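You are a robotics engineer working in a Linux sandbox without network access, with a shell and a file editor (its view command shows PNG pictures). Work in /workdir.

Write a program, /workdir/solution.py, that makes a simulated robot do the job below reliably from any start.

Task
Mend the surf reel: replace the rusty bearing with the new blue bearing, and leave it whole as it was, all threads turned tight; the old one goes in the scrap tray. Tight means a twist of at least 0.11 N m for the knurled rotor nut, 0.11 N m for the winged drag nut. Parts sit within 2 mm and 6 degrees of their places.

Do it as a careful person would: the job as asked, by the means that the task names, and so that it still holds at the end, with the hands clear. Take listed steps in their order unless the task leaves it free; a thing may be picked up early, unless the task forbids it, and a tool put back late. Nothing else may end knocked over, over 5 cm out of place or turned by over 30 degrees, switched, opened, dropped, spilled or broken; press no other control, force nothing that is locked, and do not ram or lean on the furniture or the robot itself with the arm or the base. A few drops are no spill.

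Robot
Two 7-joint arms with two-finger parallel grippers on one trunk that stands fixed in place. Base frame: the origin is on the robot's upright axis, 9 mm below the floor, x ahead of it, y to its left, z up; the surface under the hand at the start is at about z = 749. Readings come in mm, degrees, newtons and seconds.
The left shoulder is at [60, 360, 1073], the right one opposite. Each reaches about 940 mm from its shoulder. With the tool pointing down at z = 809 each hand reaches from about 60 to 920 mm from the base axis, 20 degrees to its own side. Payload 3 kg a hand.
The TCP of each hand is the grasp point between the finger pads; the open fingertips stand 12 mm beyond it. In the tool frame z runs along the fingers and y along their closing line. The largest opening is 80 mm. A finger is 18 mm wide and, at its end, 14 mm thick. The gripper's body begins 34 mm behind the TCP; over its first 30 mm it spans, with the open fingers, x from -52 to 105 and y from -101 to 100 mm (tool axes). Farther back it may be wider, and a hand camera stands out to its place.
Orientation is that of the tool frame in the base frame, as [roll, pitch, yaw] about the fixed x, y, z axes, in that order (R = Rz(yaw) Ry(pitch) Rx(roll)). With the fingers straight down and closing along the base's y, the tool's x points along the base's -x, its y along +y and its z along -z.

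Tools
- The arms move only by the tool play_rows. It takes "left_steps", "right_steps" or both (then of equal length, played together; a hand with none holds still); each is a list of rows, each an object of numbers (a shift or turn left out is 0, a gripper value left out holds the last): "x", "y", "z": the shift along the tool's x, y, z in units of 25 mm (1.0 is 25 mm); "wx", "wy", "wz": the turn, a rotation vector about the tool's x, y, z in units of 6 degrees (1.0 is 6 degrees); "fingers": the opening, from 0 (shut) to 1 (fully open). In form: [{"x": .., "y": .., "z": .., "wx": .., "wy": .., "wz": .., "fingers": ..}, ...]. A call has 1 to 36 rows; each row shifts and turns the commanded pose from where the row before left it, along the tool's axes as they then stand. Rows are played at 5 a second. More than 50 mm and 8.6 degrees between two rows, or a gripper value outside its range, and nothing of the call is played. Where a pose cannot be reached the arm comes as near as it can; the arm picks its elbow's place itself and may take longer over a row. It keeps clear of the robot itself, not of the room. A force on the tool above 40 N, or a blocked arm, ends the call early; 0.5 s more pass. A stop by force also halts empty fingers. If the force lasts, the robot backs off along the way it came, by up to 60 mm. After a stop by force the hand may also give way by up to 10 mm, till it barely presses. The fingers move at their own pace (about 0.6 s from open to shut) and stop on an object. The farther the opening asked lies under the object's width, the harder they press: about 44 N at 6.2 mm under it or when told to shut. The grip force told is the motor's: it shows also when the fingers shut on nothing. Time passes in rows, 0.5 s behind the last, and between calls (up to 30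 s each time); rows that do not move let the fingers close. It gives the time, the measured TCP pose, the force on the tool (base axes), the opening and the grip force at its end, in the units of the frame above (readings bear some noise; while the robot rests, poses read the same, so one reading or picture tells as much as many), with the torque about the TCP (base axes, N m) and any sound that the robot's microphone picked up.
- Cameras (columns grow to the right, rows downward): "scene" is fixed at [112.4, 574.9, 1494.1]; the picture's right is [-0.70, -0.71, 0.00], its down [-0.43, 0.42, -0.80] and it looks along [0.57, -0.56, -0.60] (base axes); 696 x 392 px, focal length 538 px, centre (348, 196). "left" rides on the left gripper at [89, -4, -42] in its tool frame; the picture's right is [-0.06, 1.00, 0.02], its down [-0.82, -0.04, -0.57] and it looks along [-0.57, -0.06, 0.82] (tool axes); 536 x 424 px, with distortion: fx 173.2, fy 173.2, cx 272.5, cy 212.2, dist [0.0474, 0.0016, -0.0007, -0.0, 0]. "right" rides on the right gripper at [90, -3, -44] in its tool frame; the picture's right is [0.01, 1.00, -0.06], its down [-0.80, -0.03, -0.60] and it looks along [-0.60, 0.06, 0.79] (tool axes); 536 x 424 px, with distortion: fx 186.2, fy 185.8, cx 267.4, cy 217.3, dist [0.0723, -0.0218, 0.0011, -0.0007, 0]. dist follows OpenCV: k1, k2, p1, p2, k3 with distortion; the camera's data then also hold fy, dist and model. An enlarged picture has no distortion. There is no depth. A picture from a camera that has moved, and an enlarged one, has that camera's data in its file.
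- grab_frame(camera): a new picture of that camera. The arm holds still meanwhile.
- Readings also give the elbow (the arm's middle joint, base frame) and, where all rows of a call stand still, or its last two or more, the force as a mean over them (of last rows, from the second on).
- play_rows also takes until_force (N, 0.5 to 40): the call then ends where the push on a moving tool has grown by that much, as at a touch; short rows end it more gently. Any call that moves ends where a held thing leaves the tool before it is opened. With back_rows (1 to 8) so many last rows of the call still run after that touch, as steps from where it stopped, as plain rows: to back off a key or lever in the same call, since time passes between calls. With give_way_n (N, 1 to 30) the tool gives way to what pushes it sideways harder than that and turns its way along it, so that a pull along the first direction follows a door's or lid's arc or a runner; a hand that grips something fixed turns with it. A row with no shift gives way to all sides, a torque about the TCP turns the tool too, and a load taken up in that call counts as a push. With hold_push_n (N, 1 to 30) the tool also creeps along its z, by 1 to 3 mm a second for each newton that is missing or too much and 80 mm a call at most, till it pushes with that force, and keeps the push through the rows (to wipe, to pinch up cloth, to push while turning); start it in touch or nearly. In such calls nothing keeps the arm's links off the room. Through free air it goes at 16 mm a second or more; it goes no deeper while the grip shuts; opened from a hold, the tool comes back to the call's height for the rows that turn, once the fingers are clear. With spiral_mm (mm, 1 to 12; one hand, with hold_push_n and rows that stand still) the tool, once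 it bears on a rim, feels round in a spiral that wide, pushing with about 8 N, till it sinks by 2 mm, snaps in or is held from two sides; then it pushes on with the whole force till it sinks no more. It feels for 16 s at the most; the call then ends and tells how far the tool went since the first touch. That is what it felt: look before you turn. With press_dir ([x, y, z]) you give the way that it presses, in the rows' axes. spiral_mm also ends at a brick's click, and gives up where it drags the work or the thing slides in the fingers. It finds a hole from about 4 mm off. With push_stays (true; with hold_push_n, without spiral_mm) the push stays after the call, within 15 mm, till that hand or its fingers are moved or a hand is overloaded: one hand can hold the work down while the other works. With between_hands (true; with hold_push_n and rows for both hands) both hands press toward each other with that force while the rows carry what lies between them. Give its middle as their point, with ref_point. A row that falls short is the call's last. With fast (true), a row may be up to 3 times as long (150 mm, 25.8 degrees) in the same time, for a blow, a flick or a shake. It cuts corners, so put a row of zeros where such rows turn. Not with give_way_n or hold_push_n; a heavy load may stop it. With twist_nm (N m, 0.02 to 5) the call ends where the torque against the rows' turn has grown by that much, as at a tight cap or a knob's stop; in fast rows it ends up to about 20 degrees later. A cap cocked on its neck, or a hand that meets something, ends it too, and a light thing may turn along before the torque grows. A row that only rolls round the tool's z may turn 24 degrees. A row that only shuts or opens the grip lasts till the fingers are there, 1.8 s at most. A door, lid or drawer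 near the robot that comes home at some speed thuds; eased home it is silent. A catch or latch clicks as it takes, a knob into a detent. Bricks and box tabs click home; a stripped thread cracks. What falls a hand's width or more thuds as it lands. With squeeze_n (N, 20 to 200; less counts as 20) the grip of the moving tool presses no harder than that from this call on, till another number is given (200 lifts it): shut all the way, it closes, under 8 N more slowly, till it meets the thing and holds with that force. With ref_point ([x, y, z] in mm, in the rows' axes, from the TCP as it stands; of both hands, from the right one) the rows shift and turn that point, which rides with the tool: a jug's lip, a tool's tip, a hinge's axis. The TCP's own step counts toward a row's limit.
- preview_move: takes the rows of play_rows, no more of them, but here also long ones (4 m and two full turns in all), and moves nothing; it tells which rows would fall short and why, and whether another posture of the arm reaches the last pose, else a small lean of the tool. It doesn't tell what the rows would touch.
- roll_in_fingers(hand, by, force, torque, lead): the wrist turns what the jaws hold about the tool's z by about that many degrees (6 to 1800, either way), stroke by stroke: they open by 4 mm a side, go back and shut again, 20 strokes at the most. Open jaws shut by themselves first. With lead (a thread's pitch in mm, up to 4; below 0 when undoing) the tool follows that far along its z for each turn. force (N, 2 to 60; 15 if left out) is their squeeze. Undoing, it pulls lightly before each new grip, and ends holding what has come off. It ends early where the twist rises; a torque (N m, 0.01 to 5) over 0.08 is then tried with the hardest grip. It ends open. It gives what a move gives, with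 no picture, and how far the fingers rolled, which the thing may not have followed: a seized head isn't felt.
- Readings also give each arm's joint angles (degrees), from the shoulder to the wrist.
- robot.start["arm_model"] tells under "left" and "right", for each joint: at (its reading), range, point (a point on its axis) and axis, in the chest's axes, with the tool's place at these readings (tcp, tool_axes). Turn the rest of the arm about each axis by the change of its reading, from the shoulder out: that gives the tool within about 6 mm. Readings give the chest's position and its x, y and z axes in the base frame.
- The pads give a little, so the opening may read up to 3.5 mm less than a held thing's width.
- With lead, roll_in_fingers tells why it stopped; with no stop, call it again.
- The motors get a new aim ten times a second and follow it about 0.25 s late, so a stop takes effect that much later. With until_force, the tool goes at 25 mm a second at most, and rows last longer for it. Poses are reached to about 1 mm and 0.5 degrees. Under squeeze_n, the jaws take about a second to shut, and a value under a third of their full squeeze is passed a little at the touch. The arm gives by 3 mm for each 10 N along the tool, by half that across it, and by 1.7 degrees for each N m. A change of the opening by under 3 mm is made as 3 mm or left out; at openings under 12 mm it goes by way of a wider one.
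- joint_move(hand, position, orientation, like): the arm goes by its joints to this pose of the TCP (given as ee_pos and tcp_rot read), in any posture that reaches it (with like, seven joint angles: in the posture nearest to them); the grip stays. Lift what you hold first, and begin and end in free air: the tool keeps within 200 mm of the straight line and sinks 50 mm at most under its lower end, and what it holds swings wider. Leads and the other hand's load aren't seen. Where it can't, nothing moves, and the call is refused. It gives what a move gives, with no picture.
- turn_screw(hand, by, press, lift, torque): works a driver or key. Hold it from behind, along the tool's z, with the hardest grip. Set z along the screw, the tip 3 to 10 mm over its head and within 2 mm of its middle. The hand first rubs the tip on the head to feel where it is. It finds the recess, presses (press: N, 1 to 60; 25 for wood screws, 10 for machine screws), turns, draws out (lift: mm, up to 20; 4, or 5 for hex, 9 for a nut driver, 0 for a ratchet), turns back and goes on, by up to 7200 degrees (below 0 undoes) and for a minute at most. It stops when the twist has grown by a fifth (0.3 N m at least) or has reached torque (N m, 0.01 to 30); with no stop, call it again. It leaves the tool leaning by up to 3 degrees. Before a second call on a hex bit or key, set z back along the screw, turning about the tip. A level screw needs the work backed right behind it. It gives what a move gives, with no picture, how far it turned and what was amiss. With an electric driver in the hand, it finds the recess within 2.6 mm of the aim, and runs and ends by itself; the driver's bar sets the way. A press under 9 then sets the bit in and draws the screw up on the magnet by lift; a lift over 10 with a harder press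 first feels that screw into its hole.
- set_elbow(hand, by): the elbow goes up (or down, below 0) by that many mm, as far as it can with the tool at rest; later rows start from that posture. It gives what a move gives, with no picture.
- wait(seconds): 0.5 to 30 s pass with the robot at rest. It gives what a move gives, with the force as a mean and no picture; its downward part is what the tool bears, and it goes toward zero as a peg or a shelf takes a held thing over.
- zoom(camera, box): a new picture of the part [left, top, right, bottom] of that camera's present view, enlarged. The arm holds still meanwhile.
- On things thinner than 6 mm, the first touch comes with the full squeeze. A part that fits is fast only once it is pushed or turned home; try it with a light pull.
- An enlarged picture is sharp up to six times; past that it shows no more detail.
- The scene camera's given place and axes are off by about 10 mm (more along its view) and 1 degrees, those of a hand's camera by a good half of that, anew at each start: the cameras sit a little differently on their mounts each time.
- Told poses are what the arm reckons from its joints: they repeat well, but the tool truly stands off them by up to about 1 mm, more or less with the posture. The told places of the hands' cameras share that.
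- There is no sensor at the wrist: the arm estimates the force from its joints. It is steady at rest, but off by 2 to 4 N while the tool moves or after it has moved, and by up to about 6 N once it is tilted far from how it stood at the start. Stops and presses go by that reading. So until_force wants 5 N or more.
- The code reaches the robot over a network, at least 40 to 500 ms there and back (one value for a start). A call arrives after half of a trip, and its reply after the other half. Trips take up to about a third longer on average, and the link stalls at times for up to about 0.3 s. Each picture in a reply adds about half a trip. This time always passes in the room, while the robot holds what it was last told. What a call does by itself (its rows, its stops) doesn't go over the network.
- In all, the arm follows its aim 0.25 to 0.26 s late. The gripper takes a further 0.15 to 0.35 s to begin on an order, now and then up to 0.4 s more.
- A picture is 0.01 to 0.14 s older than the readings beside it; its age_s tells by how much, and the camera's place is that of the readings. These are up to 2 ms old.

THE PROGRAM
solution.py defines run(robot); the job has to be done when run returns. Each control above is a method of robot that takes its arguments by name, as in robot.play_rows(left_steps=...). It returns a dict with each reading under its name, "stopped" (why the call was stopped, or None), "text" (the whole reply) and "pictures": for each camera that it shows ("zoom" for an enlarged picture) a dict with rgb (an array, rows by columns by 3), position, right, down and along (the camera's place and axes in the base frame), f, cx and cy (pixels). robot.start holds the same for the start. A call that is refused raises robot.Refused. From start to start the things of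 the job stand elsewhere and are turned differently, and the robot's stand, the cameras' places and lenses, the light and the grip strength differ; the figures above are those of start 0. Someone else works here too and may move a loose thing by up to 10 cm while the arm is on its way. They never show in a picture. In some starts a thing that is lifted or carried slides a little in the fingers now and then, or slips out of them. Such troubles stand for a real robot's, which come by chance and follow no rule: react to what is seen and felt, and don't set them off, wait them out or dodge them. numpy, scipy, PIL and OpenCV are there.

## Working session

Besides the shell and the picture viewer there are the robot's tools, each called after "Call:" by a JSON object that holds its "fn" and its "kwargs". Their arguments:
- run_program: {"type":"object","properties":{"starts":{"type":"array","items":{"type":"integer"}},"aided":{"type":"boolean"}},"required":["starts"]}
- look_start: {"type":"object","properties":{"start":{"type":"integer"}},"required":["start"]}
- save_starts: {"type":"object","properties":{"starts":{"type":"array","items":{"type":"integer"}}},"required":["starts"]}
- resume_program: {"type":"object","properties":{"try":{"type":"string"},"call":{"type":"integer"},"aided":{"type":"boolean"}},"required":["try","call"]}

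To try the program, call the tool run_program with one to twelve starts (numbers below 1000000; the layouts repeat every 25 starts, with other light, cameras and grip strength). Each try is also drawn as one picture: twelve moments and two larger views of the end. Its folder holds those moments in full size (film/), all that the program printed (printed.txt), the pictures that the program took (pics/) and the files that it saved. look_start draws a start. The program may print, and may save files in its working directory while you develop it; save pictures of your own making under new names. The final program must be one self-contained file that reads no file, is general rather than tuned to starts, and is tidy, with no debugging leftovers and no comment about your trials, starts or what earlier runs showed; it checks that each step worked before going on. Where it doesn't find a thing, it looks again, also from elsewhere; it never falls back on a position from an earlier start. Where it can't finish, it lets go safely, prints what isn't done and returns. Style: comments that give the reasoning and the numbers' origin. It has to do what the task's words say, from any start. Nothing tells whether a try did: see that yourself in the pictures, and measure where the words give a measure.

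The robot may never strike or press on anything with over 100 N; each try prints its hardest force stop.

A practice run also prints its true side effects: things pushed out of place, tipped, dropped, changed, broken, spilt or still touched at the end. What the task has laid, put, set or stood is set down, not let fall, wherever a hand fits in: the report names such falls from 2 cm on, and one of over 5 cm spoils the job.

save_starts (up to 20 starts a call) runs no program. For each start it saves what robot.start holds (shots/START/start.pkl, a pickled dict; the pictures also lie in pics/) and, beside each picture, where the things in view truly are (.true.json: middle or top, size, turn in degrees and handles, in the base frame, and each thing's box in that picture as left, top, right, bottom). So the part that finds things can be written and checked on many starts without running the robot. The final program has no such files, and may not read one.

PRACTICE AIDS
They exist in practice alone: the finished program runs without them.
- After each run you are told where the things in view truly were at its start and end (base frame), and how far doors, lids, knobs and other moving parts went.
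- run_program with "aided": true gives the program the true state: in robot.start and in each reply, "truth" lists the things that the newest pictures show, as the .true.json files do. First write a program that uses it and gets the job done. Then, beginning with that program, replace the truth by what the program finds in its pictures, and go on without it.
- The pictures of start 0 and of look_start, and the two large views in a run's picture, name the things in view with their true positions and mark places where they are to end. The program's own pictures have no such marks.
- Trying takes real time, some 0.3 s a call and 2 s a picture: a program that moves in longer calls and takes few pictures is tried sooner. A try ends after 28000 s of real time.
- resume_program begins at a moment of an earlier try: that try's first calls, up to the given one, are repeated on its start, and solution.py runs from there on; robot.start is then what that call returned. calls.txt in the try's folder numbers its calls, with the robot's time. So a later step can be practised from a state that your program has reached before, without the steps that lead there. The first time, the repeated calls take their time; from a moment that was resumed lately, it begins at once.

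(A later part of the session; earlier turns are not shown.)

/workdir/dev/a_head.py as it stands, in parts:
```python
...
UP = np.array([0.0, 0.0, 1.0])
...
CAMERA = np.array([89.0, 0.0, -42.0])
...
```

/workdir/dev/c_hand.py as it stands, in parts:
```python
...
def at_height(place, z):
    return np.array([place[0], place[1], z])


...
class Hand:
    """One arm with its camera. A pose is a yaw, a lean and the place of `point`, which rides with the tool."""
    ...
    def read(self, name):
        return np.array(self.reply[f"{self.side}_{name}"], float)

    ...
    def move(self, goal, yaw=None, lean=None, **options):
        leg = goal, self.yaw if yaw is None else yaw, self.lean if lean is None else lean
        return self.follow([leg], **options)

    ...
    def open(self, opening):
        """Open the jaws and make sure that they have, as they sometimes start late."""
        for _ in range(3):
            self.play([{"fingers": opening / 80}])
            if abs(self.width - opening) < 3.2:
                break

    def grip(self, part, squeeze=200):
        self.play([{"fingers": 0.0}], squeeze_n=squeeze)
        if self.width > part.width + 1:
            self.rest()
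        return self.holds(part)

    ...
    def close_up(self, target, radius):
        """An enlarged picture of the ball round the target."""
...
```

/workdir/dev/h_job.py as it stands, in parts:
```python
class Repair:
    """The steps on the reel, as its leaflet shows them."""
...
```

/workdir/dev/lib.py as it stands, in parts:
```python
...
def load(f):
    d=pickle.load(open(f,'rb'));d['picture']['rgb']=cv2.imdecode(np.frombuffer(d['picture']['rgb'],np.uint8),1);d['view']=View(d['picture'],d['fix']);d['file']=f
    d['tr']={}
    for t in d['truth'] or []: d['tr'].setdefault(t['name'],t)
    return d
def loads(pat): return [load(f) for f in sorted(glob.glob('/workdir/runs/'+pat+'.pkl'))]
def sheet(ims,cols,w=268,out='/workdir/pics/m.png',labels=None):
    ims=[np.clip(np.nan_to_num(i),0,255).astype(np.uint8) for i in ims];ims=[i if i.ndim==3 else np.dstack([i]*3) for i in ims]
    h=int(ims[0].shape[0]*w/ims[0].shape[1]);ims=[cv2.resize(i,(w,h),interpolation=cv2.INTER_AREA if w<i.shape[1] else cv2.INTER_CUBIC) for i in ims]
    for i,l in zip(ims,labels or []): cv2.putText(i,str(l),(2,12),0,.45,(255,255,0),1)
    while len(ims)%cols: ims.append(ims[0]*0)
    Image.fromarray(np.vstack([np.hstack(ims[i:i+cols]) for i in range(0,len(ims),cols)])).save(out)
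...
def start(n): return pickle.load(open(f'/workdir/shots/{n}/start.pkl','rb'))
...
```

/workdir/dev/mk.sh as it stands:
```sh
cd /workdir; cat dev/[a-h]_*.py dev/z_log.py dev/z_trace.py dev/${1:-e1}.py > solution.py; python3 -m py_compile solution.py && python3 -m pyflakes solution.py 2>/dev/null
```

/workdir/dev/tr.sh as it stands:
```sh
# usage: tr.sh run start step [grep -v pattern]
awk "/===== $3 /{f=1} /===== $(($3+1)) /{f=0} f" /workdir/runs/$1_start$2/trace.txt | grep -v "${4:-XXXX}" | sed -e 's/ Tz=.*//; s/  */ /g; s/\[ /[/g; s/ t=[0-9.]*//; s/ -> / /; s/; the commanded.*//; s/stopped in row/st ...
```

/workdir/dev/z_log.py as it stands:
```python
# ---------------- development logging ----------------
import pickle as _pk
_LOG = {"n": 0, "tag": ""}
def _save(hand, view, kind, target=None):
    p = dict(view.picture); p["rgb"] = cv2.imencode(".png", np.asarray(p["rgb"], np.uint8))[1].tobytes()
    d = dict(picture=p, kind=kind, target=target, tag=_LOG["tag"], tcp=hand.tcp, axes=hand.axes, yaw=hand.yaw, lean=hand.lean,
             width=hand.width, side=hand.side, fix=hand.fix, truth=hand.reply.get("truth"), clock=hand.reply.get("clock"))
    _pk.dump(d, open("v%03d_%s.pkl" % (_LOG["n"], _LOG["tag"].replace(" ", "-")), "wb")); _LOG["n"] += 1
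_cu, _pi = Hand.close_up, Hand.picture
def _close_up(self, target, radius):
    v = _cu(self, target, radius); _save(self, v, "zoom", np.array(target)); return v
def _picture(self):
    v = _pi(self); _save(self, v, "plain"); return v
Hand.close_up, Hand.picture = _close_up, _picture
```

```bash
cd /workdir && sed -n '284,296p' runs/054_start10/calls.txt | cut -c1-150; cat > dev/e2.py <<'EOF'
def run(robot):
    job=_S['job']=Repair(robot);h,o=job.hands;job.axis=ax=np.array([542.5,54.1,734.])
    def look(tag,p):
        _LOG['tag']=tag;o.close_up(p,45)
        for t in o.reply.get('truth') or []:
            if any(k in t['name'] for k in ('retainer','reel rotor','rusty')): print(tag,t['name'],np.array(t['centre'])-ax,t.get('yaw'),t.get('tilt'),t.get('size'))
    h.point=np.array([0,-35.3,59.])
    o.point=CAMERA
    p=ax+(-120,-60,330);h.move(at_height(h.aim,p[2]));h.move(p,-170,-80)
    o.move(p+(-170,-100,150),20,0)
    o.first_picture=robot.grab_frame(camera='right')['pictures']['right'];o.first_pose=o.tcp,o.axes
    look('a',p)
    for k in range(2):
        robot.wait(seconds=15);look('b',p)
_I=Hand.__init__
def _init(self,robot,side):
    robot.start.setdefault('pictures',{});robot.start['pictures']=robot.start['pictures'] or {};robot.start['pictures'].setdefault(side,None);_I(self,robot,side)
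Hand.__init__=_init
EOF
sh dev/mk.sh e2
```

```text
284 595.2 s play_rows
285 596.0 s play_rows
286 596.9 s play_rows
287 598.1 s play_rows
288 599.5 s play_rows
289 600.3 s play_rows
290 602.0 s play_rows
291 602.8 s play_rows
292 610.7 s play_rows
293 612.9 s play_rows
294 615.1 s play_rows
295 623.0 s play_rows
296 625.0 s play_rows
```

Call:
{"fn": "resume_program", "kwargs": {"try": "054_start10", "call": 293, "aided": true}}

```text
start 10: the program ran to its end; ended at 659 s after 12 calls; force stops 1, the hardest at 49 N; side effects: surf rotor is still touched; picture: runs/056_start10/film.png
truly, at the start (base frame, mm): blue bearing middle [420.0, 100.0, 739.0], turned 65.0 degrees; surf reel rotor middle [550.0, 54.0, 846.0], turned -93.0 degrees; surf reel spool middle [542.0, 55.0, 866.0], turned -93.0 degrees; winged drag nut middle [542.0, 55.0, 901.0], turned -9.0 degrees; scrap tray top [491.0, -93.0, 738.0], turned -81.0 degrees; red pawl middle [535.0, 322.0, 738.0], turned 68.0 degrees; scrap tray middle [491.0, -93.0, 745.0], turned -81.0 degrees; gear cover middle [515.0, -441.0, 753.0], turned -66.0 degrees; red pawl middle [513.0, 393.0, 738.0], turned -7.0 degrees; pawl spring middle [639.0, 375.0, 738.0], turned 165.0 degrees; bronze click wheel middle [489.0, 434.0, 737.0], turned -52.0 degrees; fly reel spool middle [732.0, 368.0, 754.0], turned -158.0 degrees
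truly, at the end (base frame, mm): blue bearing middle [420.0, 100.0, 739.0], turned 65.0 degrees; bearing retainer middle [415.0, 2.0, 1055.0], turned 97.0 degrees; surf reel rotor middle [397.0, -1.0, 1050.0], turned 97.0 degrees; red spool shim middle [322.0, 105.0, 736.0], turned 1.0 degrees; surf reel spool middle [402.0, 14.0, 758.0], turned -90.0 degrees; knurled rotor nut middle [361.0, 215.0, 740.0], turned 44.0 degrees; winged drag nut middle [392.0, 154.0, 743.0], turned -180.0 degrees; rusty bearing middle [542.0, 55.0, 827.0], turned -93.0 degrees; scrap tray top [491.0, -93.0, 738.0], turned -81.0 degrees; scrap tray middle [491.0, -93.0, 745.0], turned -81.0 degrees
a bearing retainer [-127.5  -52.1  321. ] 96.0 79 [33.0, 33.0, 10.0]
a surf reel rotor [-144.5  -55.1  316. ] 96.0 79 [80.0, 64.0, 56.0]
b bearing retainer [-127.5  -52.1  321. ] 97.0 78 [33.0, 33.0, 10.0]
b surf reel rotor [-144.5  -55.1  316. ] 97.0 79 [80.0, 64.0, 56.0]
b bearing retainer [-127.5  -52.1  321. ] 97.0 75 [33.0, 33.0, 10.0]
b surf reel rotor [-145.5  -55.1  316. ] 97.0 79 [80.0, 64.0, 56.0]
```

```bash
cd /workdir && grep -v "^ *move" runs/056_start10/trace.txt | head; python3 - <<'EOF'
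exec(open('/workdir/dev/lib.py').read())
L=loads('056_start10/v*');ims=[L[0]['view'].rgb,L[2]['view'].rgb]
for s in (25,28,29,31,34):
    ims+=[d['view'].rgb for d in loads(f'055_start{s}/v*drop-rotor')[1:]]
sheet(ims,4,360)
EOF
```

```text
(no output)
```

View /workdir/pics/m.png

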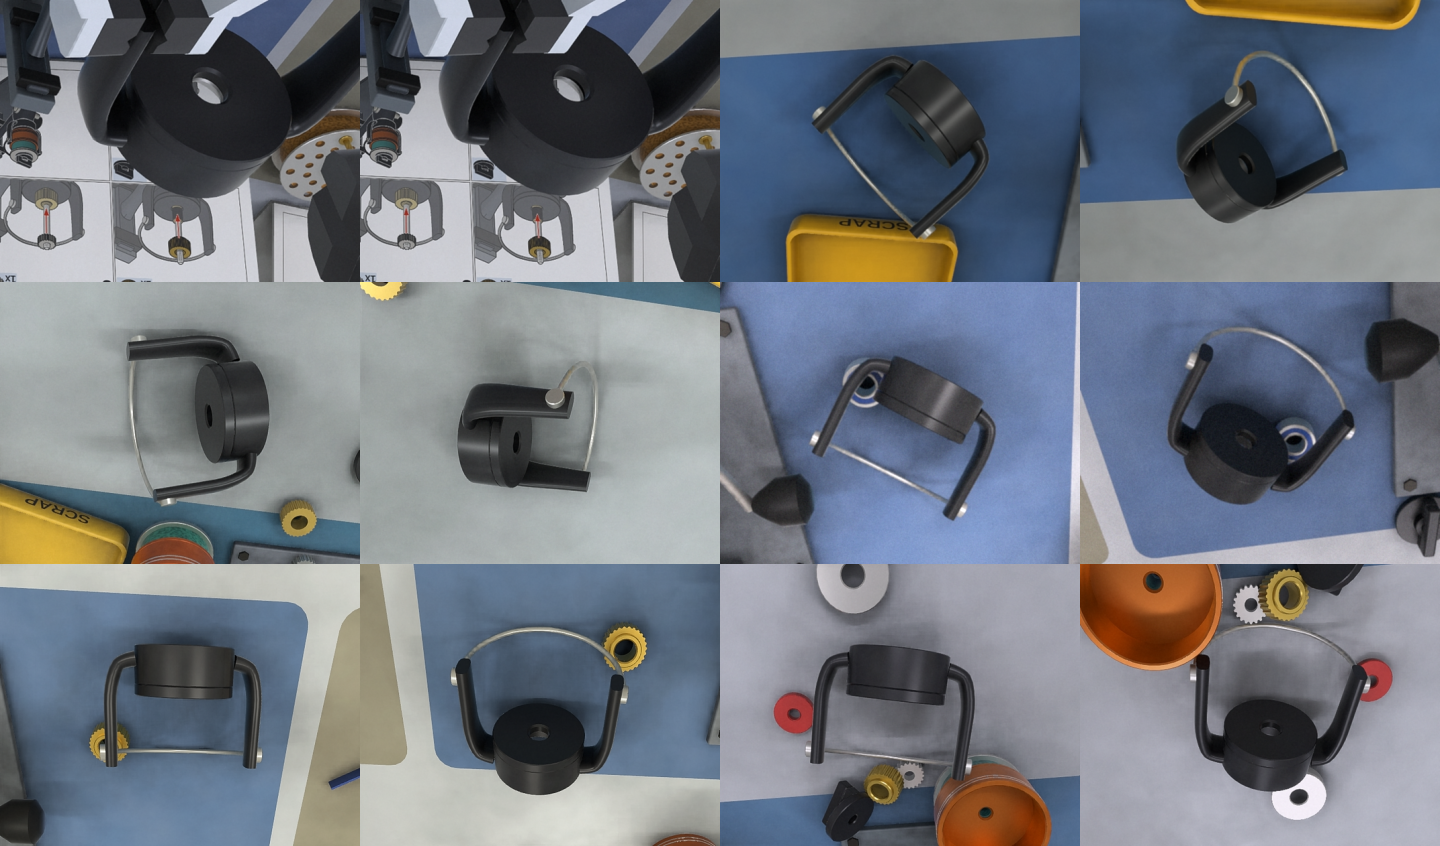

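```bash
cd /workdir && for r in 055_start{25,26,27,28,29,30,31,32,33,34,35,36} 054_start{0,1,2,3,4,5,6,7,8,9,10,11} 053_start{0,2,4,6,7,8,9,11}; do echo -n "$r $(grep -c "retainer won" runs/$r/printed.txt): "; sh dev/tr.sh ${r%_*} ${r#*start} 3 | grep " pick" | awk '{printf "facing %s | ", $3}'; sh dev/tr.sh ${r%_*} ${r#*start} 8 | grep " pick\|stop " | awk '{printf "%s %s; ", $2, $3}'; sh dev/tr.sh ${r%_*} ${r#*start} 9 | grep "TRUTH.*retainer" | head -1 | cut -c30- | tr '\n' ' '; echo; done
```

```text
055_start25 0: facing 1.0 | rotor 1.5; [0.4 0. 96. ] [-189.6 -89. 5. ] -108.0 0 
055_start26 1: facing -3.0 | rotor -3.0; stop 3; 
055_start27 0: facing -1.5 | rotor 0.0; 
055_start28 0: facing -5.0 | rotor -5.5; stop 3; [-0.3 -0.8 96.5] [-190.3 129.2 5.5] -92.0 0 
055_start29 0: facing 7.0 | rotor 7.0; [-0.5 0.2 95. ] [-151.5 146.2 4. ] -72.0 0 
055_start30 0: facing 0.5 | rotor 0.5; stop 3; 
055_start31 1: facing -1.5 | rotor -1.5; 
055_start32 0: facing 5.0 | rotor 8.5; 
055_start33 1: facing 1.0 | rotor 1.0; stop 3; stop 25; rotor -14.0; rotor 1.0; 
055_start34 1: facing 0.5 | rotor 0.5; stop 3; 
055_start35 0: facing -3.0 | rotor -3.5; 
055_start36 0: facing 4.0 | rotor 4.0; 
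054_start0 0: facing 1.0 | rotor 1.0; None [0.3 -0.2 96.1] -89.0 0 
054_start1 0: facing -3.0 | rotor -3.0; stop 7; None [-0.6 -0.2 95.6] -93.0 0 
054_start2 0: facing -1.5 | rotor -1.0; None [-0.4 -0.1 95.2] -91.0 0 
054_start3 0: facing -5.0 | rotor -5.0; None [-0.5 -0.1 95.1] -95.0 0 
054_start4 0: facing 7.0 | rotor 7.0; None [0.3 0. 96.5] -83.0 0 
054_start5 0: facing 1.0 | rotor 1.0; stop 3; stop 5; stop 7; stop 3; None [0.1 0.9 95.3] -87.0 0 
054_start6 0: facing -1.5 | rotor -1.5; stop 7; None [0. 0.6 96.3] -92.0 0 
054_start7 0: facing 5.0 | rotor 8.0; None [0.2 -0.3 95.3] -85.0 0 
054_start8 0: facing 1.0 | rotor 2.0; None [0.3 0.4 95.6] -89.0 0 
054_start9 0: facing 0.5 | rotor 1.5; None [-0.2 0.7 95.3] -90.0 0 
054_start10 1: facing -3.5 | rotor -3.5; stop 4; stop 5; 
054_start11 0: facing 4.0 | rotor 5.5; None [0.3 0.3 95.2] -86.0 0 
053_start0 0: facing 1.0 | rotor 1.0; None [0.3 -0.1 95.4] -89.0 0 
053_start2 0: facing -1.5 | rotor -1.5; stop 3; stop 6; rotor -1.0; stop 3; None [-0.4 -0.2 94.8] -91.0 0 
053_start4 0: facing 7.0 | rotor 7.0; None [0.3 0.2 95.9] -83.0 0 
053_start6 0: facing -1.5 | rotor -1.5; stop 7; stop 3; None [0. 0.6 96.1] -92.0 0 
053_start7 0: facing 5.0 | rotor 5.0; stop 14; rotor 9.0; 
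053_start8 0: facing 1.0 | rotor 1.0; None [0.3 0.5 94.1] -89.0 0 
053_start9 0: facing 0.5 | rotor 0.5; None [-0.3 0.8 95.3] -90.0 0 
053_start11 0: facing 4.0 | rotor 4.0; stop 3; None [0.1 0.3 95.3] -86.0 0 
```

```bash
cd /workdir && awk '/===== 8 /{f=1} /===== 9 /{f=0} f' runs/055_start26/trace.txt | grep -v "feel\|TRUTH\|travel\|roll" | sed 's/  */ /g; s/ j=.*err/ err/' | head -16;  cat > dev/e2.py <<'EOF'
def run(robot):
    job=_S['job']=Repair(robot);h,o=job.hands;job.axis=ax=_pk.load(open('/workdir/runs/055_start26/axis.pk','rb'))
    def look(tag):
        r=robot.grab_frame(camera=h.side)
        print(tag,h.place-ax,h.width,h.read('contact_force'),h.read('torque')*100,*[(t['name'][-8:],np.array(t['centre'])-ax,t.get('yaw'),t.get('tilt')) for t in r.get('truth') or [] if any(k in t['name'] for k in ('retainer','reel rotor','rusty'))])
    h.point=np.array([0,-35.3,59.])
    look('open');h.grip(job.rotor);look('grip')
    for k in range(8):
        h.move(h.aim+UP*1.5);look(k)
    h.move(h.aim+UP*20,step=2);look('up')
_I=Hand.__init__
def _init(self,robot,side):
    robot.start.setdefault('pictures',{});robot.start['pictures']=robot.start['pictures'] or {};robot.start['pictures'].setdefault(side,None);_I(self,robot,side)
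Hand.__init__=_init
EOF
python3 - <<'EOF'
import pickle
a=pickle.load(open('/workdir/runs/055_start26/axis.pk','rb'))
p='/workdir/dev/e2.py';s=open(p).read().replace("_pk.load(open('/workdir/runs/055_start26/axis.pk','rb'))","np.array(%r)"%a.round(2).tolist());open(p,'w').write(s)
EOF
sh dev/mk.sh e2
```

```text
===== 8 take off the rotor
 move -3.0 0.0 -> True #334 t=718.6 l at=[ 0.8 -0.7 98.2] y=-3 l=0 w=15.8 g=0 F=[-0.8 0.6 2.9] Tz=-0.02 err=[ 0.7 -0.7 0.1] nud=[ 0.2 -0.5 0. ]
 move -> True #335 t=719.7 l at=[-0.2 0.2 97.8] y=-3 l=0 w=15.8 g=0 F=[-0.9 0.2 2.2] Tz=-0.07 err=[-0.2 0.3 -0.3] nud=[-0.3 -0. -0. ]
 settle 0.6 -> None #335 t=719.7 l at=[-0.2 0.2 97.8] y=-3 l=0 w=15.8 g=0 F=[-0.9 0.2 2.2] Tz=-0.07 err=[-0.2 0.3 -0.3] nud=[-0.3 -0. -0. ]
 move -3.0 0.0 -> True #336 t=721.3 l at=[ 0.2 -0.2 84.4] y=-3 l=0 w=15.8 g=0 F=[-0.7 1. 5.2] Tz=-0.04 err=[ 0.3 -0.1 0.3] nud=[-0.3 -0. -0. ]
 settle 0.6 -> None #336 t=721.3 l at=[ 0.2 -0.2 84.4] y=-3 l=0 w=15.8 g=0 F=[-0.7 1. 5.2] Tz=-0.04 err=[ 0.3 -0.1 0.3] nud=[-0.3 -0. -0. ]
 grip rotor 200 -> True #337 t=722.8 l at=[-0.1 0.3 84.6] y=-3 l=0 w=7.1 g=35 F=[-0.3 1.2 4.1] Tz=-0.17 err=[-0.1 0.4 0.5] nud=[-0.3 -0. -0. ]
 pick rotor -3.0 -> True #337 t=722.8 l at=[ 0. 0.3 84. ] y=-3 l=0 w=7.1 g=35 F=[-0.3 1.2 4.1] Tz=-0.17 err=[-0.1 0.4 0.5] nud=[-0.3 -0. -0. ]
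 | stopped in row 3 (left hand): the force on the tool changed by as much as was asked; the commanded pose now lies on the row's line, as far along as the tool got
 move -3.0 0.0 -> False #338 t=724.2 l at=[-0.4 0.2 85. ] y=-3 l=0 w=7.1 g=35 F=[ 0.6 -0.7 2.7] Tz=-0.19 err=[0. 0. 0.] nud=[0. 0. 0.]
 move -3.0 0.0 -> True #339 t=725.3 l at=[-0.1 1.1 83.7] y=-3 l=0 w=7.1 g=35 F=[-1.9 2.5 7.1] Tz=-0.11 err=[-0.1 0.8 1.7] nud=[0. 0. 0.]
 move -3.0 0.0 -> True #341 t=736.1 l at=[ 0.3 -0.1 171.1] y=-3 l=0 w=7.1 g=35 F=[-2.3 -0.2 -2.4] Tz=-0.24 err=[ 0.3 -0.4 -0.9] nud=[0. 0. 0.]
 | heard: thud
```

Call:
{"fn": "resume_program", "kwargs": {"try": "055_start26", "call": 336, "aided": true}}

```text
start 26: the program ran to its end; ended at 740 s after 21 calls; force stops 0; side effects: surf rotor is still touched; picture: runs/057_start26/film.png
truly, at the start (base frame, mm): blue bearing middle [498.0, 0.0, 746.0], turned 30.0 degrees; surf reel rotor middle [630.0, 60.0, 852.0], turned -93.0 degrees; surf reel spool middle [621.0, 60.0, 873.0], turned -93.0 degrees; winged drag nut middle [621.0, 60.0, 907.0], turned 178.0 degrees; scrap tray top [599.0, -73.0, 744.0], turned -78.0 degrees; scrap tray middle [599.0, -73.0, 751.0], turned -78.0 degrees; red pawl middle [629.0, 322.0, 744.0], turned 52.0 degrees; gear cover middle [644.0, -410.0, 759.0], turned -160.0 degrees; pawl spring middle [669.0, 310.0, 744.0], turned 170.0 degrees; gear bridge middle [485.0, -416.0, 777.0], turned -69.0 degrees; red pawl middle [651.0, 398.0, 744.0], turned -54.0 degrees
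truly, at the end (base frame, mm): blue bearing middle [498.0, 0.0, 746.0], turned 30.0 degrees; bearing retainer middle [621.0, 60.0, 836.0], turned -93.0 degrees; surf reel rotor middle [630.0, 60.0, 884.0], turned -93.0 degrees; clicker gear middle [511.0, 210.0, 743.0], turned 0.0 degrees; red spool shim middle [651.0, 210.0, 743.0], turned 179.0 degrees; surf reel spool middle [454.0, 73.0, 765.0], turned -87.0 degrees; knurled rotor nut middle [462.0, 209.0, 751.0], turned 44.0 degrees; winged drag nut middle [504.0, 113.0, 750.0], turned 166.0 degrees; scrap tray top [599.0, -73.0, 744.0], turned -78.0 degrees; scrap tray middle [599.0, -73.0, 751.0], turned -78.0 degrees; red pawl middle [629.0, 322.0, 744.0], turned 52.0 degrees; pawl spring middle [669.0, 310.0, 744.0], turned 170.0 degrees; surf reel leaflet middle [874.0, -41.0, 873.0], turned -85.0 degrees; fly reel spool middle [777.0, 327.0, 760.0], turned -70.0 degrees; red pawl middle [651.0, 398.0, 744.0], turned -54.0 degrees; pawl spring middle [708.0, 416.0, 744.0], turned 145.0 degrees
open [ 0.2 -0.1 84.6] 15.8 [-0.7  1.   5.2] [ -8. -13.  -4.] ('el rotor', array([  8.4,  -0.4, 111.2]), -93.0, 0)
grip [-0.1  0.5 84.8] 7.1 [-0.4  1.6  4.2] [-1. 24. -9.] ('el rotor', array([  8.4,  -0.4, 111.2]), -93.0, 0)
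0 [-0.1  0.5 84.7] 7.1 [-0.4  0.1  1.6] [  2.  20. -11.] ('el rotor', array([  8.4,  -0.4, 111.2]), -93.0, 0)
1 [-0.1  0.5 84.8] 7.1 [-0.3 -0.9 -1.6] [ 13.  21. -11.] ('el rotor', array([  8.4,  -0.4, 112.2]), -93.0, 1)
2 [-0.1 -0.1 88.7] 7.1 [0.4 1.2 0.6] [-10.  25. -10.] ('el rotor', array([  8.4,  -1.4, 115.2]), -93.0, 1)
3 [-0.1  0.1 90. ] 7.1 [0.1 0.8 0.8] [-8. 11. -9.] ('el rotor', array([  8.4,  -1.4, 116.2]), -93.0, 1)
4 [-0.1  0.3 92.2] 7.1 [-0.4  0.5 -0.1] [ -2. -20.  -6.] ('el rotor', array([  8.4,  -1.4, 119.2]), -93.0, 0)
5 [ 0.1 -0.  92.9] 7.1 [-1.   0.6  0.1] [ -6. -15.  -4.] ('el rotor', array([  8.4,  -1.4, 119.2]), -93.0, 0)
6 [-0.   0.3 95.1] 7.1 [-1.2  0.2 -0.4] [-31. -13. -14.] ('el rotor', array([  8.4,  -0.4, 122.2]), -93.0, 0)
7 [-0.   0.3 95.7] 7.1 [-1.4  0.4 -0.3] [-39. -19. -17.] ('el rotor', array([  8.4,  -0.4, 122.2]), -93.0, 0)
up [ -0.3   0.1 116.2] 7.1 [-2.1  0.4 -1.7] [-13. -18.  -9.] ('retainer', array([-0.6, -0.4, 95.2]), -93.0, 0) ('el rotor', array([  8.4,  -0.4, 143.2]), -93.0, 0)
```

```bash
cd /workdir && ls dev && wc -l dev/*.py && cat dev/mk.sh dev/tr.sh && cat dev/a_head.py dev/b_view.py
```

```text
a_head.py
b_view.py
base.py
base2.py
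c_hand.py
coll.py
coll2.py
crops.py
d_fit.py
e1.py
e2.py
e3.py
e_reel.py
f_part.py
g_bench.py
h_job.py
lib.py
m.sh
mk.sh
mont.py
old
ortho.py
tr.sh
z_log.py
z_trace.py
   50 dev/a_head.py
   43 dev/b_view.py
   98 dev/base.py
   91 dev/base2.py
  217 dev/c_hand.py
   46 dev/coll.py
   13 dev/coll2.py
   15 dev/crops.py
   45 dev/d_fit.py
   21 dev/e1.py
   14 dev/e2.py
   29 dev/e3.py
  114 dev/e_reel.py
   74 dev/f_part.py
  266 dev/g_bench.py
  346 dev/h_job.py
   30 dev/lib.py
   10 dev/mont.py
   24 dev/ortho.py
   14 dev/z_log.py
   48 dev/z_trace.py
 1608 total
cd /workdir; cat dev/[a-h]_*.py dev/z_log.py dev/z_trace.py dev/${1:-e1}.py > solution.py; python3 -m py_compile solution.py && python3 -m pyflakes solution.py 2>/dev/null
# usage: tr.sh run start step [grep -v pattern]
awk "/===== $3 /{f=1} /===== $(($3+1)) /{f=0} f" /workdir/runs/$1_start$2/trace.txt | grep -v "${4:-XXXX}" | sed -e 's/ Tz=.*//; s/  */ /g; s/\[ /[/g; s/ t=[0-9.]*//; s/ -> / /; s/; the commanded.*//; s/stopped in row/stop/; s/the force on the tool/force/; s/ g=[0-9]*//' | cut -c1-150
import math
from dataclasses import dataclass, replace
from typing import Callable

import cv2
import numpy as np
from scipy.optimize import least_squares
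from scipy.spatial.transform import Rotation

UP = np.array([0.0, 0.0, 1.0])
TCP = np.zeros(3)
TIPS = np.array([0.0, 0.0, 12.0])
CORNER = np.array([-9.0, 0.0, 12.0])  # the fingertips' lowest edge when the camera's side is raised
CAMERA = np.array([89.0, 0.0, -42.0])

# Heights on the reel, in mm above the table.
NECK_TOP = 91.0
PINION_TOP = 121.0
FLANGE_RIM = 156.0
SHAFT_TOP = 166.0
CRUISE = 190.0  # clears the whole reel
THREAD = 6.0  # both threads are six turns of 1 mm
TRIES = 4


class Stuck(Exception):
    """A step failed and trying it again didn't help."""


@dataclass(eq=False)
class Part:
    name: str
    radius: float
    height: float
    seat: float  # height of its foot on the reel
    ring: tuple  # inner radius, outer radius and height of the ring that it shows from above
    colour: Callable  # of that ring
    rise: float  # how far above its foot `hold` is when it is gripped
    width: float  # what the jaws read on it
    opening: float  # enough to pass over it, not enough to meet its neighbours
    hold: tuple = (0.0, 0.0, 0.0)  # a point of the tool that lies on its axis
    lean: float = 0.0
    direction: Callable = None  # finds which way it points, unless it is round
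    place: np.ndarray = None  # its foot, as last known, while it stands on the table
    angle: float = 0.0  # which way it points there

    def foot_in_tool(self):
        return self.hold - attitude(0, self.lean).T @ UP * self.rise


class View:
    """A picture with its camera, corrected by `fix` (shift in mm, turn in degrees, camera axes)."""

    def __init__(self, picture, fix=np.zeros(6)):
        self.picture = picture
        self.rgb = np.asarray(picture["rgb"], np.float32)
        self.focal = np.array([picture["f"], picture.get("fy") or picture["f"]])
        self.middle = np.array([picture["cx"], picture["cy"]])
        self.correct(fix)

    def correct(self, fix):
        told = np.array([self.picture[k] for k in ("right", "down", "along")], float).T
        self.eye = np.array(self.picture["position"], float) + told @ fix[:3]
        self.axes = told @ Rotation.from_rotvec(fix[3:], degrees=True).as_matrix()

    def project(self, points):
        seen = (np.asarray(points, float) - self.eye) @ self.axes
        depth = np.maximum(seen[..., 2], 1.0)
        x, y = seen[..., 0] / depth, seen[..., 1] / depth
        if self.picture.get("dist") is not None:
            k1, k2, p1, p2, k3 = self.picture["dist"]
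            r2 = np.minimum(x * x + y * y, 3.5)  # the polynomial folds back outside the picture
            gain = 1 + r2 * (k1 + r2 * (k2 + r2 * k3))
            x, y = (x * gain + 2 * p1 * x * y + p2 * (r2 + 2 * x * x),
                    y * gain + 2 * p2 * x * y + p1 * (r2 + 2 * y * y))
        return np.stack([x, y], -1) * self.focal + self.middle

    def colours(self, points, image=None):
        """What the picture (or an image of its size) shows at the points; NaN outside it."""
        image = self.rgb if image is None else image
        pixels = self.project(points).astype(np.float32)
        flat = pixels.reshape(-1, 1, 2)
        values = [cv2.remap(image, flat[i:i + 30000], None, cv2.INTER_LINEAR, borderValue=(np.nan,) * 4)
                  for i in range(0, len(flat), 30000)]  # remap takes under 2**15 rows
        return np.concatenate(values).reshape(pixels.shape[:-1] + image.shape[2:])

    def on_level(self, pixels, z):
        """Where the rays through pixels of an undistorted picture meet the height z."""
        flat = (np.asarray(pixels, float) - self.middle) / self.focal
        rays = np.concatenate([flat, np.ones(flat.shape[:-1] + (1,))], -1) @ self.axes.T
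        return self.eye + rays * ((z - self.eye[2]) / rays[..., 2])[..., None]
```

```bash
cd /workdir && cat dev/c_hand.py
```

```text
def wrapped(degrees, period=360):
    return (degrees + period / 2) % period - period / 2


def at_height(place, z):
    return np.array([place[0], place[1], z])


def attitude(yaw, lean=0.0):
    """Tool axes for fingers pointing down. At yaw 0 the camera is on the robot's side;
    a positive lean lowers the camera's side, a negative one raises it."""
    return Rotation.from_euler("ZY", [yaw, -lean], degrees=True).as_matrix() @ np.diag([-1.0, 1.0, -1.0])


class Hand:
    """One arm with its camera. A pose is a yaw, a lean and the place of `point`, which rides with the tool."""

    def __init__(self, robot, side):
        self.robot, self.side = robot, side
        self.sign = 1 if side == "left" else -1  # the right arm's yaws mirror the left's
        self.reply = robot.start
        self.point = TCP
        self.fix = np.zeros(6)
        self.shoulder = np.array([60.0, self.sign * 360.0, 1073.0])
        self.yaw = self.lean = 0.0
        self.resync()
        self.first_picture = robot.start["pictures"][side]
        self.first_pose = self.tcp, self.axes

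    def read(self, name):
        return np.array(self.reply[f"{self.side}_{name}"], float)

    @property
    def tcp(self):
        return self.read("ee_pos")

    @property
    def axes(self):
        return Rotation.from_euler("xyz", self.read("tcp_rot"), degrees=True).as_matrix()

    @property
    def place(self):
        return self.tcp + self.axes @ self.point

    @property
    def aim(self):
        return self.sent_tcp + self.sent_axes @ self.point - self.nudge

    @property
    def width(self):
        return float(self.read("width"))

    def resync(self):
        """Rows are relative to the commanded pose, which after a stop is where the tool stands."""
        self.sent_tcp, self.sent_axes, self.nudge = self.tcp, self.axes, np.zeros(3)
        closing = self.sent_axes[:, 1]
        yaw = self.yaw + wrapped(math.degrees(math.atan2(-closing[0], closing[1])) - self.yaw)
        tipped = attitude(yaw).T @ self.sent_axes
        lean = math.degrees(math.atan2(-tipped[0, 2], tipped[2, 2]))
        if math.hypot(yaw - self.yaw, lean - self.lean) > 1:
            self.yaw, self.lean = yaw, lean

    def reaches(self, tcp, axes):
        """Whether the pose is in reach with the elbow still bent; a straight arm flips its posture.
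        By the arm model the wrist is 207 mm behind the TCP and 88 mm aside, 719 mm from the shoulder at most."""
        to_wrist = tcp - 207 * axes[:, 2] - self.shoulder
        along = to_wrist @ axes[:, 2]
        across = np.linalg.norm(to_wrist - along * axes[:, 2]) - 88
        return 250 < math.hypot(along, across) < 712

    def towards(self, tcp):
        """The place, drawn in to the shoulder as far as the upright hand needs to reach it."""
        for share in np.arange(1, 0.3, -0.02):
            drawn = self.shoulder + (tcp - self.shoulder) * (share, share, 1)
            if self.reaches(drawn, attitude(0)):
                return drawn
        return tcp

    def side_yaw(self, place):
        """The yaw for a raised camera: fingers 75 degrees across the forearm, since in line with it the wrist locks."""
        x, y, _ = place - self.shoulder
        return math.degrees(math.atan2(y, x)) - self.sign * 105

    def yaws(self, first, second):
        """Two yaws given for the left arm as this arm's, the lower first."""
        return sorted((self.sign * first, self.sign * second))

    def play(self, rows, **options):
        """False where the robot ended the move early."""
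        for i in range(0, len(rows), 36):
            self.reply = self.robot.play_rows(**{f"{self.side}_steps": rows[i:i + 36]}, **options)
            if self.reply["stopped"] or "out of reach" in self.reply["text"]:
                self.resync()
                return False
        return True

    def row(self, shift, spin):
        """The next row. The robot rounds shifts to 0.1 mm, which would add up if it weren't followed here."""
        shift, spin = np.round(shift, 1), np.round(spin, 2)
        self.sent_tcp = self.sent_tcp + self.sent_axes @ shift
        self.sent_axes = self.sent_axes @ Rotation.from_rotvec(spin, degrees=True).as_matrix()
        return dict(zip(("x", "y", "z", "wx", "wy", "wz"), map(float, (*shift / 25, *spin / 6))))

    def rows_to(self, place, axes):
        shift = self.sent_axes.T @ (place + self.nudge - axes @ self.point - self.sent_tcp)
        spin = Rotation.from_matrix(self.sent_axes.T @ axes).as_rotvec(degrees=True)
        excess = max(np.linalg.norm(shift) / 49, np.linalg.norm(spin) / 8.4)  # over a row's limits
        if excess <= 1:
            return [self.row(shift, spin)]
        return [self.row(shift / excess, spin / excess)] + self.rows_to(place, axes)

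    def follow(self, legs, step=40.0, turn=7.5, **options):
        """Move in straight legs (place, yaw, lean), by at most `step` mm and `turn` degrees a row."""
        rows, start = [], np.r_[self.aim, self.yaw, self.lean]
        for end in map(np.hstack, legs):
            count = max(1, np.linalg.norm((end - start)[:3]) / step, np.linalg.norm((end - start)[3:]) / turn)
            for pose in np.linspace(start, end, math.ceil(count) + 1)[1:]:
                rows += self.rows_to(pose[:3], attitude(*pose[3:]))
            start = end
        self.yaw = (self.yaw + legs[-1][1]) / 2  # so that a stop on the way is read as the right turn
        if not self.play(rows, **options):
            return False
        _, self.yaw, self.lean = legs[-1]
        return True

    def move(self, goal, yaw=None, lean=None, **options):
        leg = goal, self.yaw if yaw is None else yaw, self.lean if lean is None else lean
        return self.follow([leg], **options)

    def stand_aside(self):
        self.point = TCP
        self.move(np.array([380.0, self.sign * 580.0, 1180.0]), 0.0, 0.0)

    def roll(self, degrees, rise=0.0):
        """Turn the upright hand about its own axis, anticlockwise from above, which may be done in long rows."""
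        count = max(1, math.ceil(abs(degrees) / 22))
        rises = np.diff(np.linspace(0, rise, count + 1).round(1))
        self.yaw += degrees / 2
        if not self.play([self.row(-UP * each, -UP * degrees / count) for each in rises]):
            return False
        self.yaw += degrees / 2
        return True

    def feel(self, goal, force=8.0, step=4.0):
        """Go straight up or down to the goal; False if something is in the way.
        The force reading is noisy, so a stop counts only if it comes again at the same height."""
        yaw, lean = self.yaw, self.lean
        back = math.copysign(3.0, self.aim[2] - goal[2])
        last = math.inf
        for _ in range(6):
            if self.move(goal, yaw, lean, step=step, until_force=force):
                return True
            height = self.place[2]
            if abs(height - last) < 1.5 or "left the tool" in self.reply["text"]:
                break
            last, step = height, min(step, 2.0)
            self.move(at_height(goal, height + back), yaw, lean)
        return False

    def press(self, force, lowest):
        """Push straight down till the tool bears about that force; False if it sinks to `lowest` instead.
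        The arm gives 0.3 mm a newton or more, so steps of that size never overshoot."""
        free = self.read("contact_force")[2]
        for _ in range(25):
            missing = force + free - self.read("contact_force")[2]
            if missing < 2 or self.place[2] < lowest or not self.move(self.aim - 0.3 * missing * UP, step=2):
                break
        return self.place[2] > lowest

    def open(self, opening):
        """Open the jaws and make sure that they have, as they sometimes start late."""
        for _ in range(3):
            self.play([{"fingers": opening / 80}])
            if abs(self.width - opening) < 3.2:
                break

    def grip(self, part, squeeze=200):
        self.play([{"fingers": 0.0}], squeeze_n=squeeze)
        if self.width > part.width + 1:
            self.rest()
        return self.holds(part)

    def holds(self, part):
        return abs(self.width - part.width) < 2.0

    def settle(self, goal, within=0.5):
        """Joint friction leaves the tool up to a millimetre off its aim. Nudge it there,
        by less than the whole error, which would overshoot, and never so far that it presses."""
        for _ in range(6):
            if np.linalg.norm((goal - self.place) * (1, 1, 0.5)) < within:
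                break
            self.nudge = np.clip(self.nudge + 0.7 * (self.aim - self.place), -2, 2)
            self.move(goal)

    def rest(self):
        """The tool creeps on for a moment after a move, and a picture is older than its pose."""
        self.play([{}, {}])

    def picture(self):
        self.rest()
        self.reply = {**self.reply, **self.robot.grab_frame(camera=self.side)}
        return View(self.reply["pictures"][self.side], self.fix)

    def close_up(self, target, radius):
        """An enlarged picture of the ball round the target."""
        self.rest()
        tcp, axes = self.first_pose
        corners = target + radius * np.vstack([np.eye(3), -np.eye(3)])
        pixels = View(self.first_picture, self.fix).project(tcp + (corners - self.tcp) @ self.axes @ axes.T)
        size = np.array(self.first_picture["rgb"].shape[1::-1])
        half = size / 2 * np.clip(1.1 * (np.ptp(pixels, axis=0) / size).max(), 1 / 6, 0.9)
        middle = np.clip(pixels.mean(0), half, size - half)
        box = [int(v) for v in (*(middle - half), *(middle + half))]
        self.reply = {**self.reply, **self.robot.zoom(camera=self.side, box=box)}
        return View(self.reply["pictures"]["zoom"], self.fix)
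```

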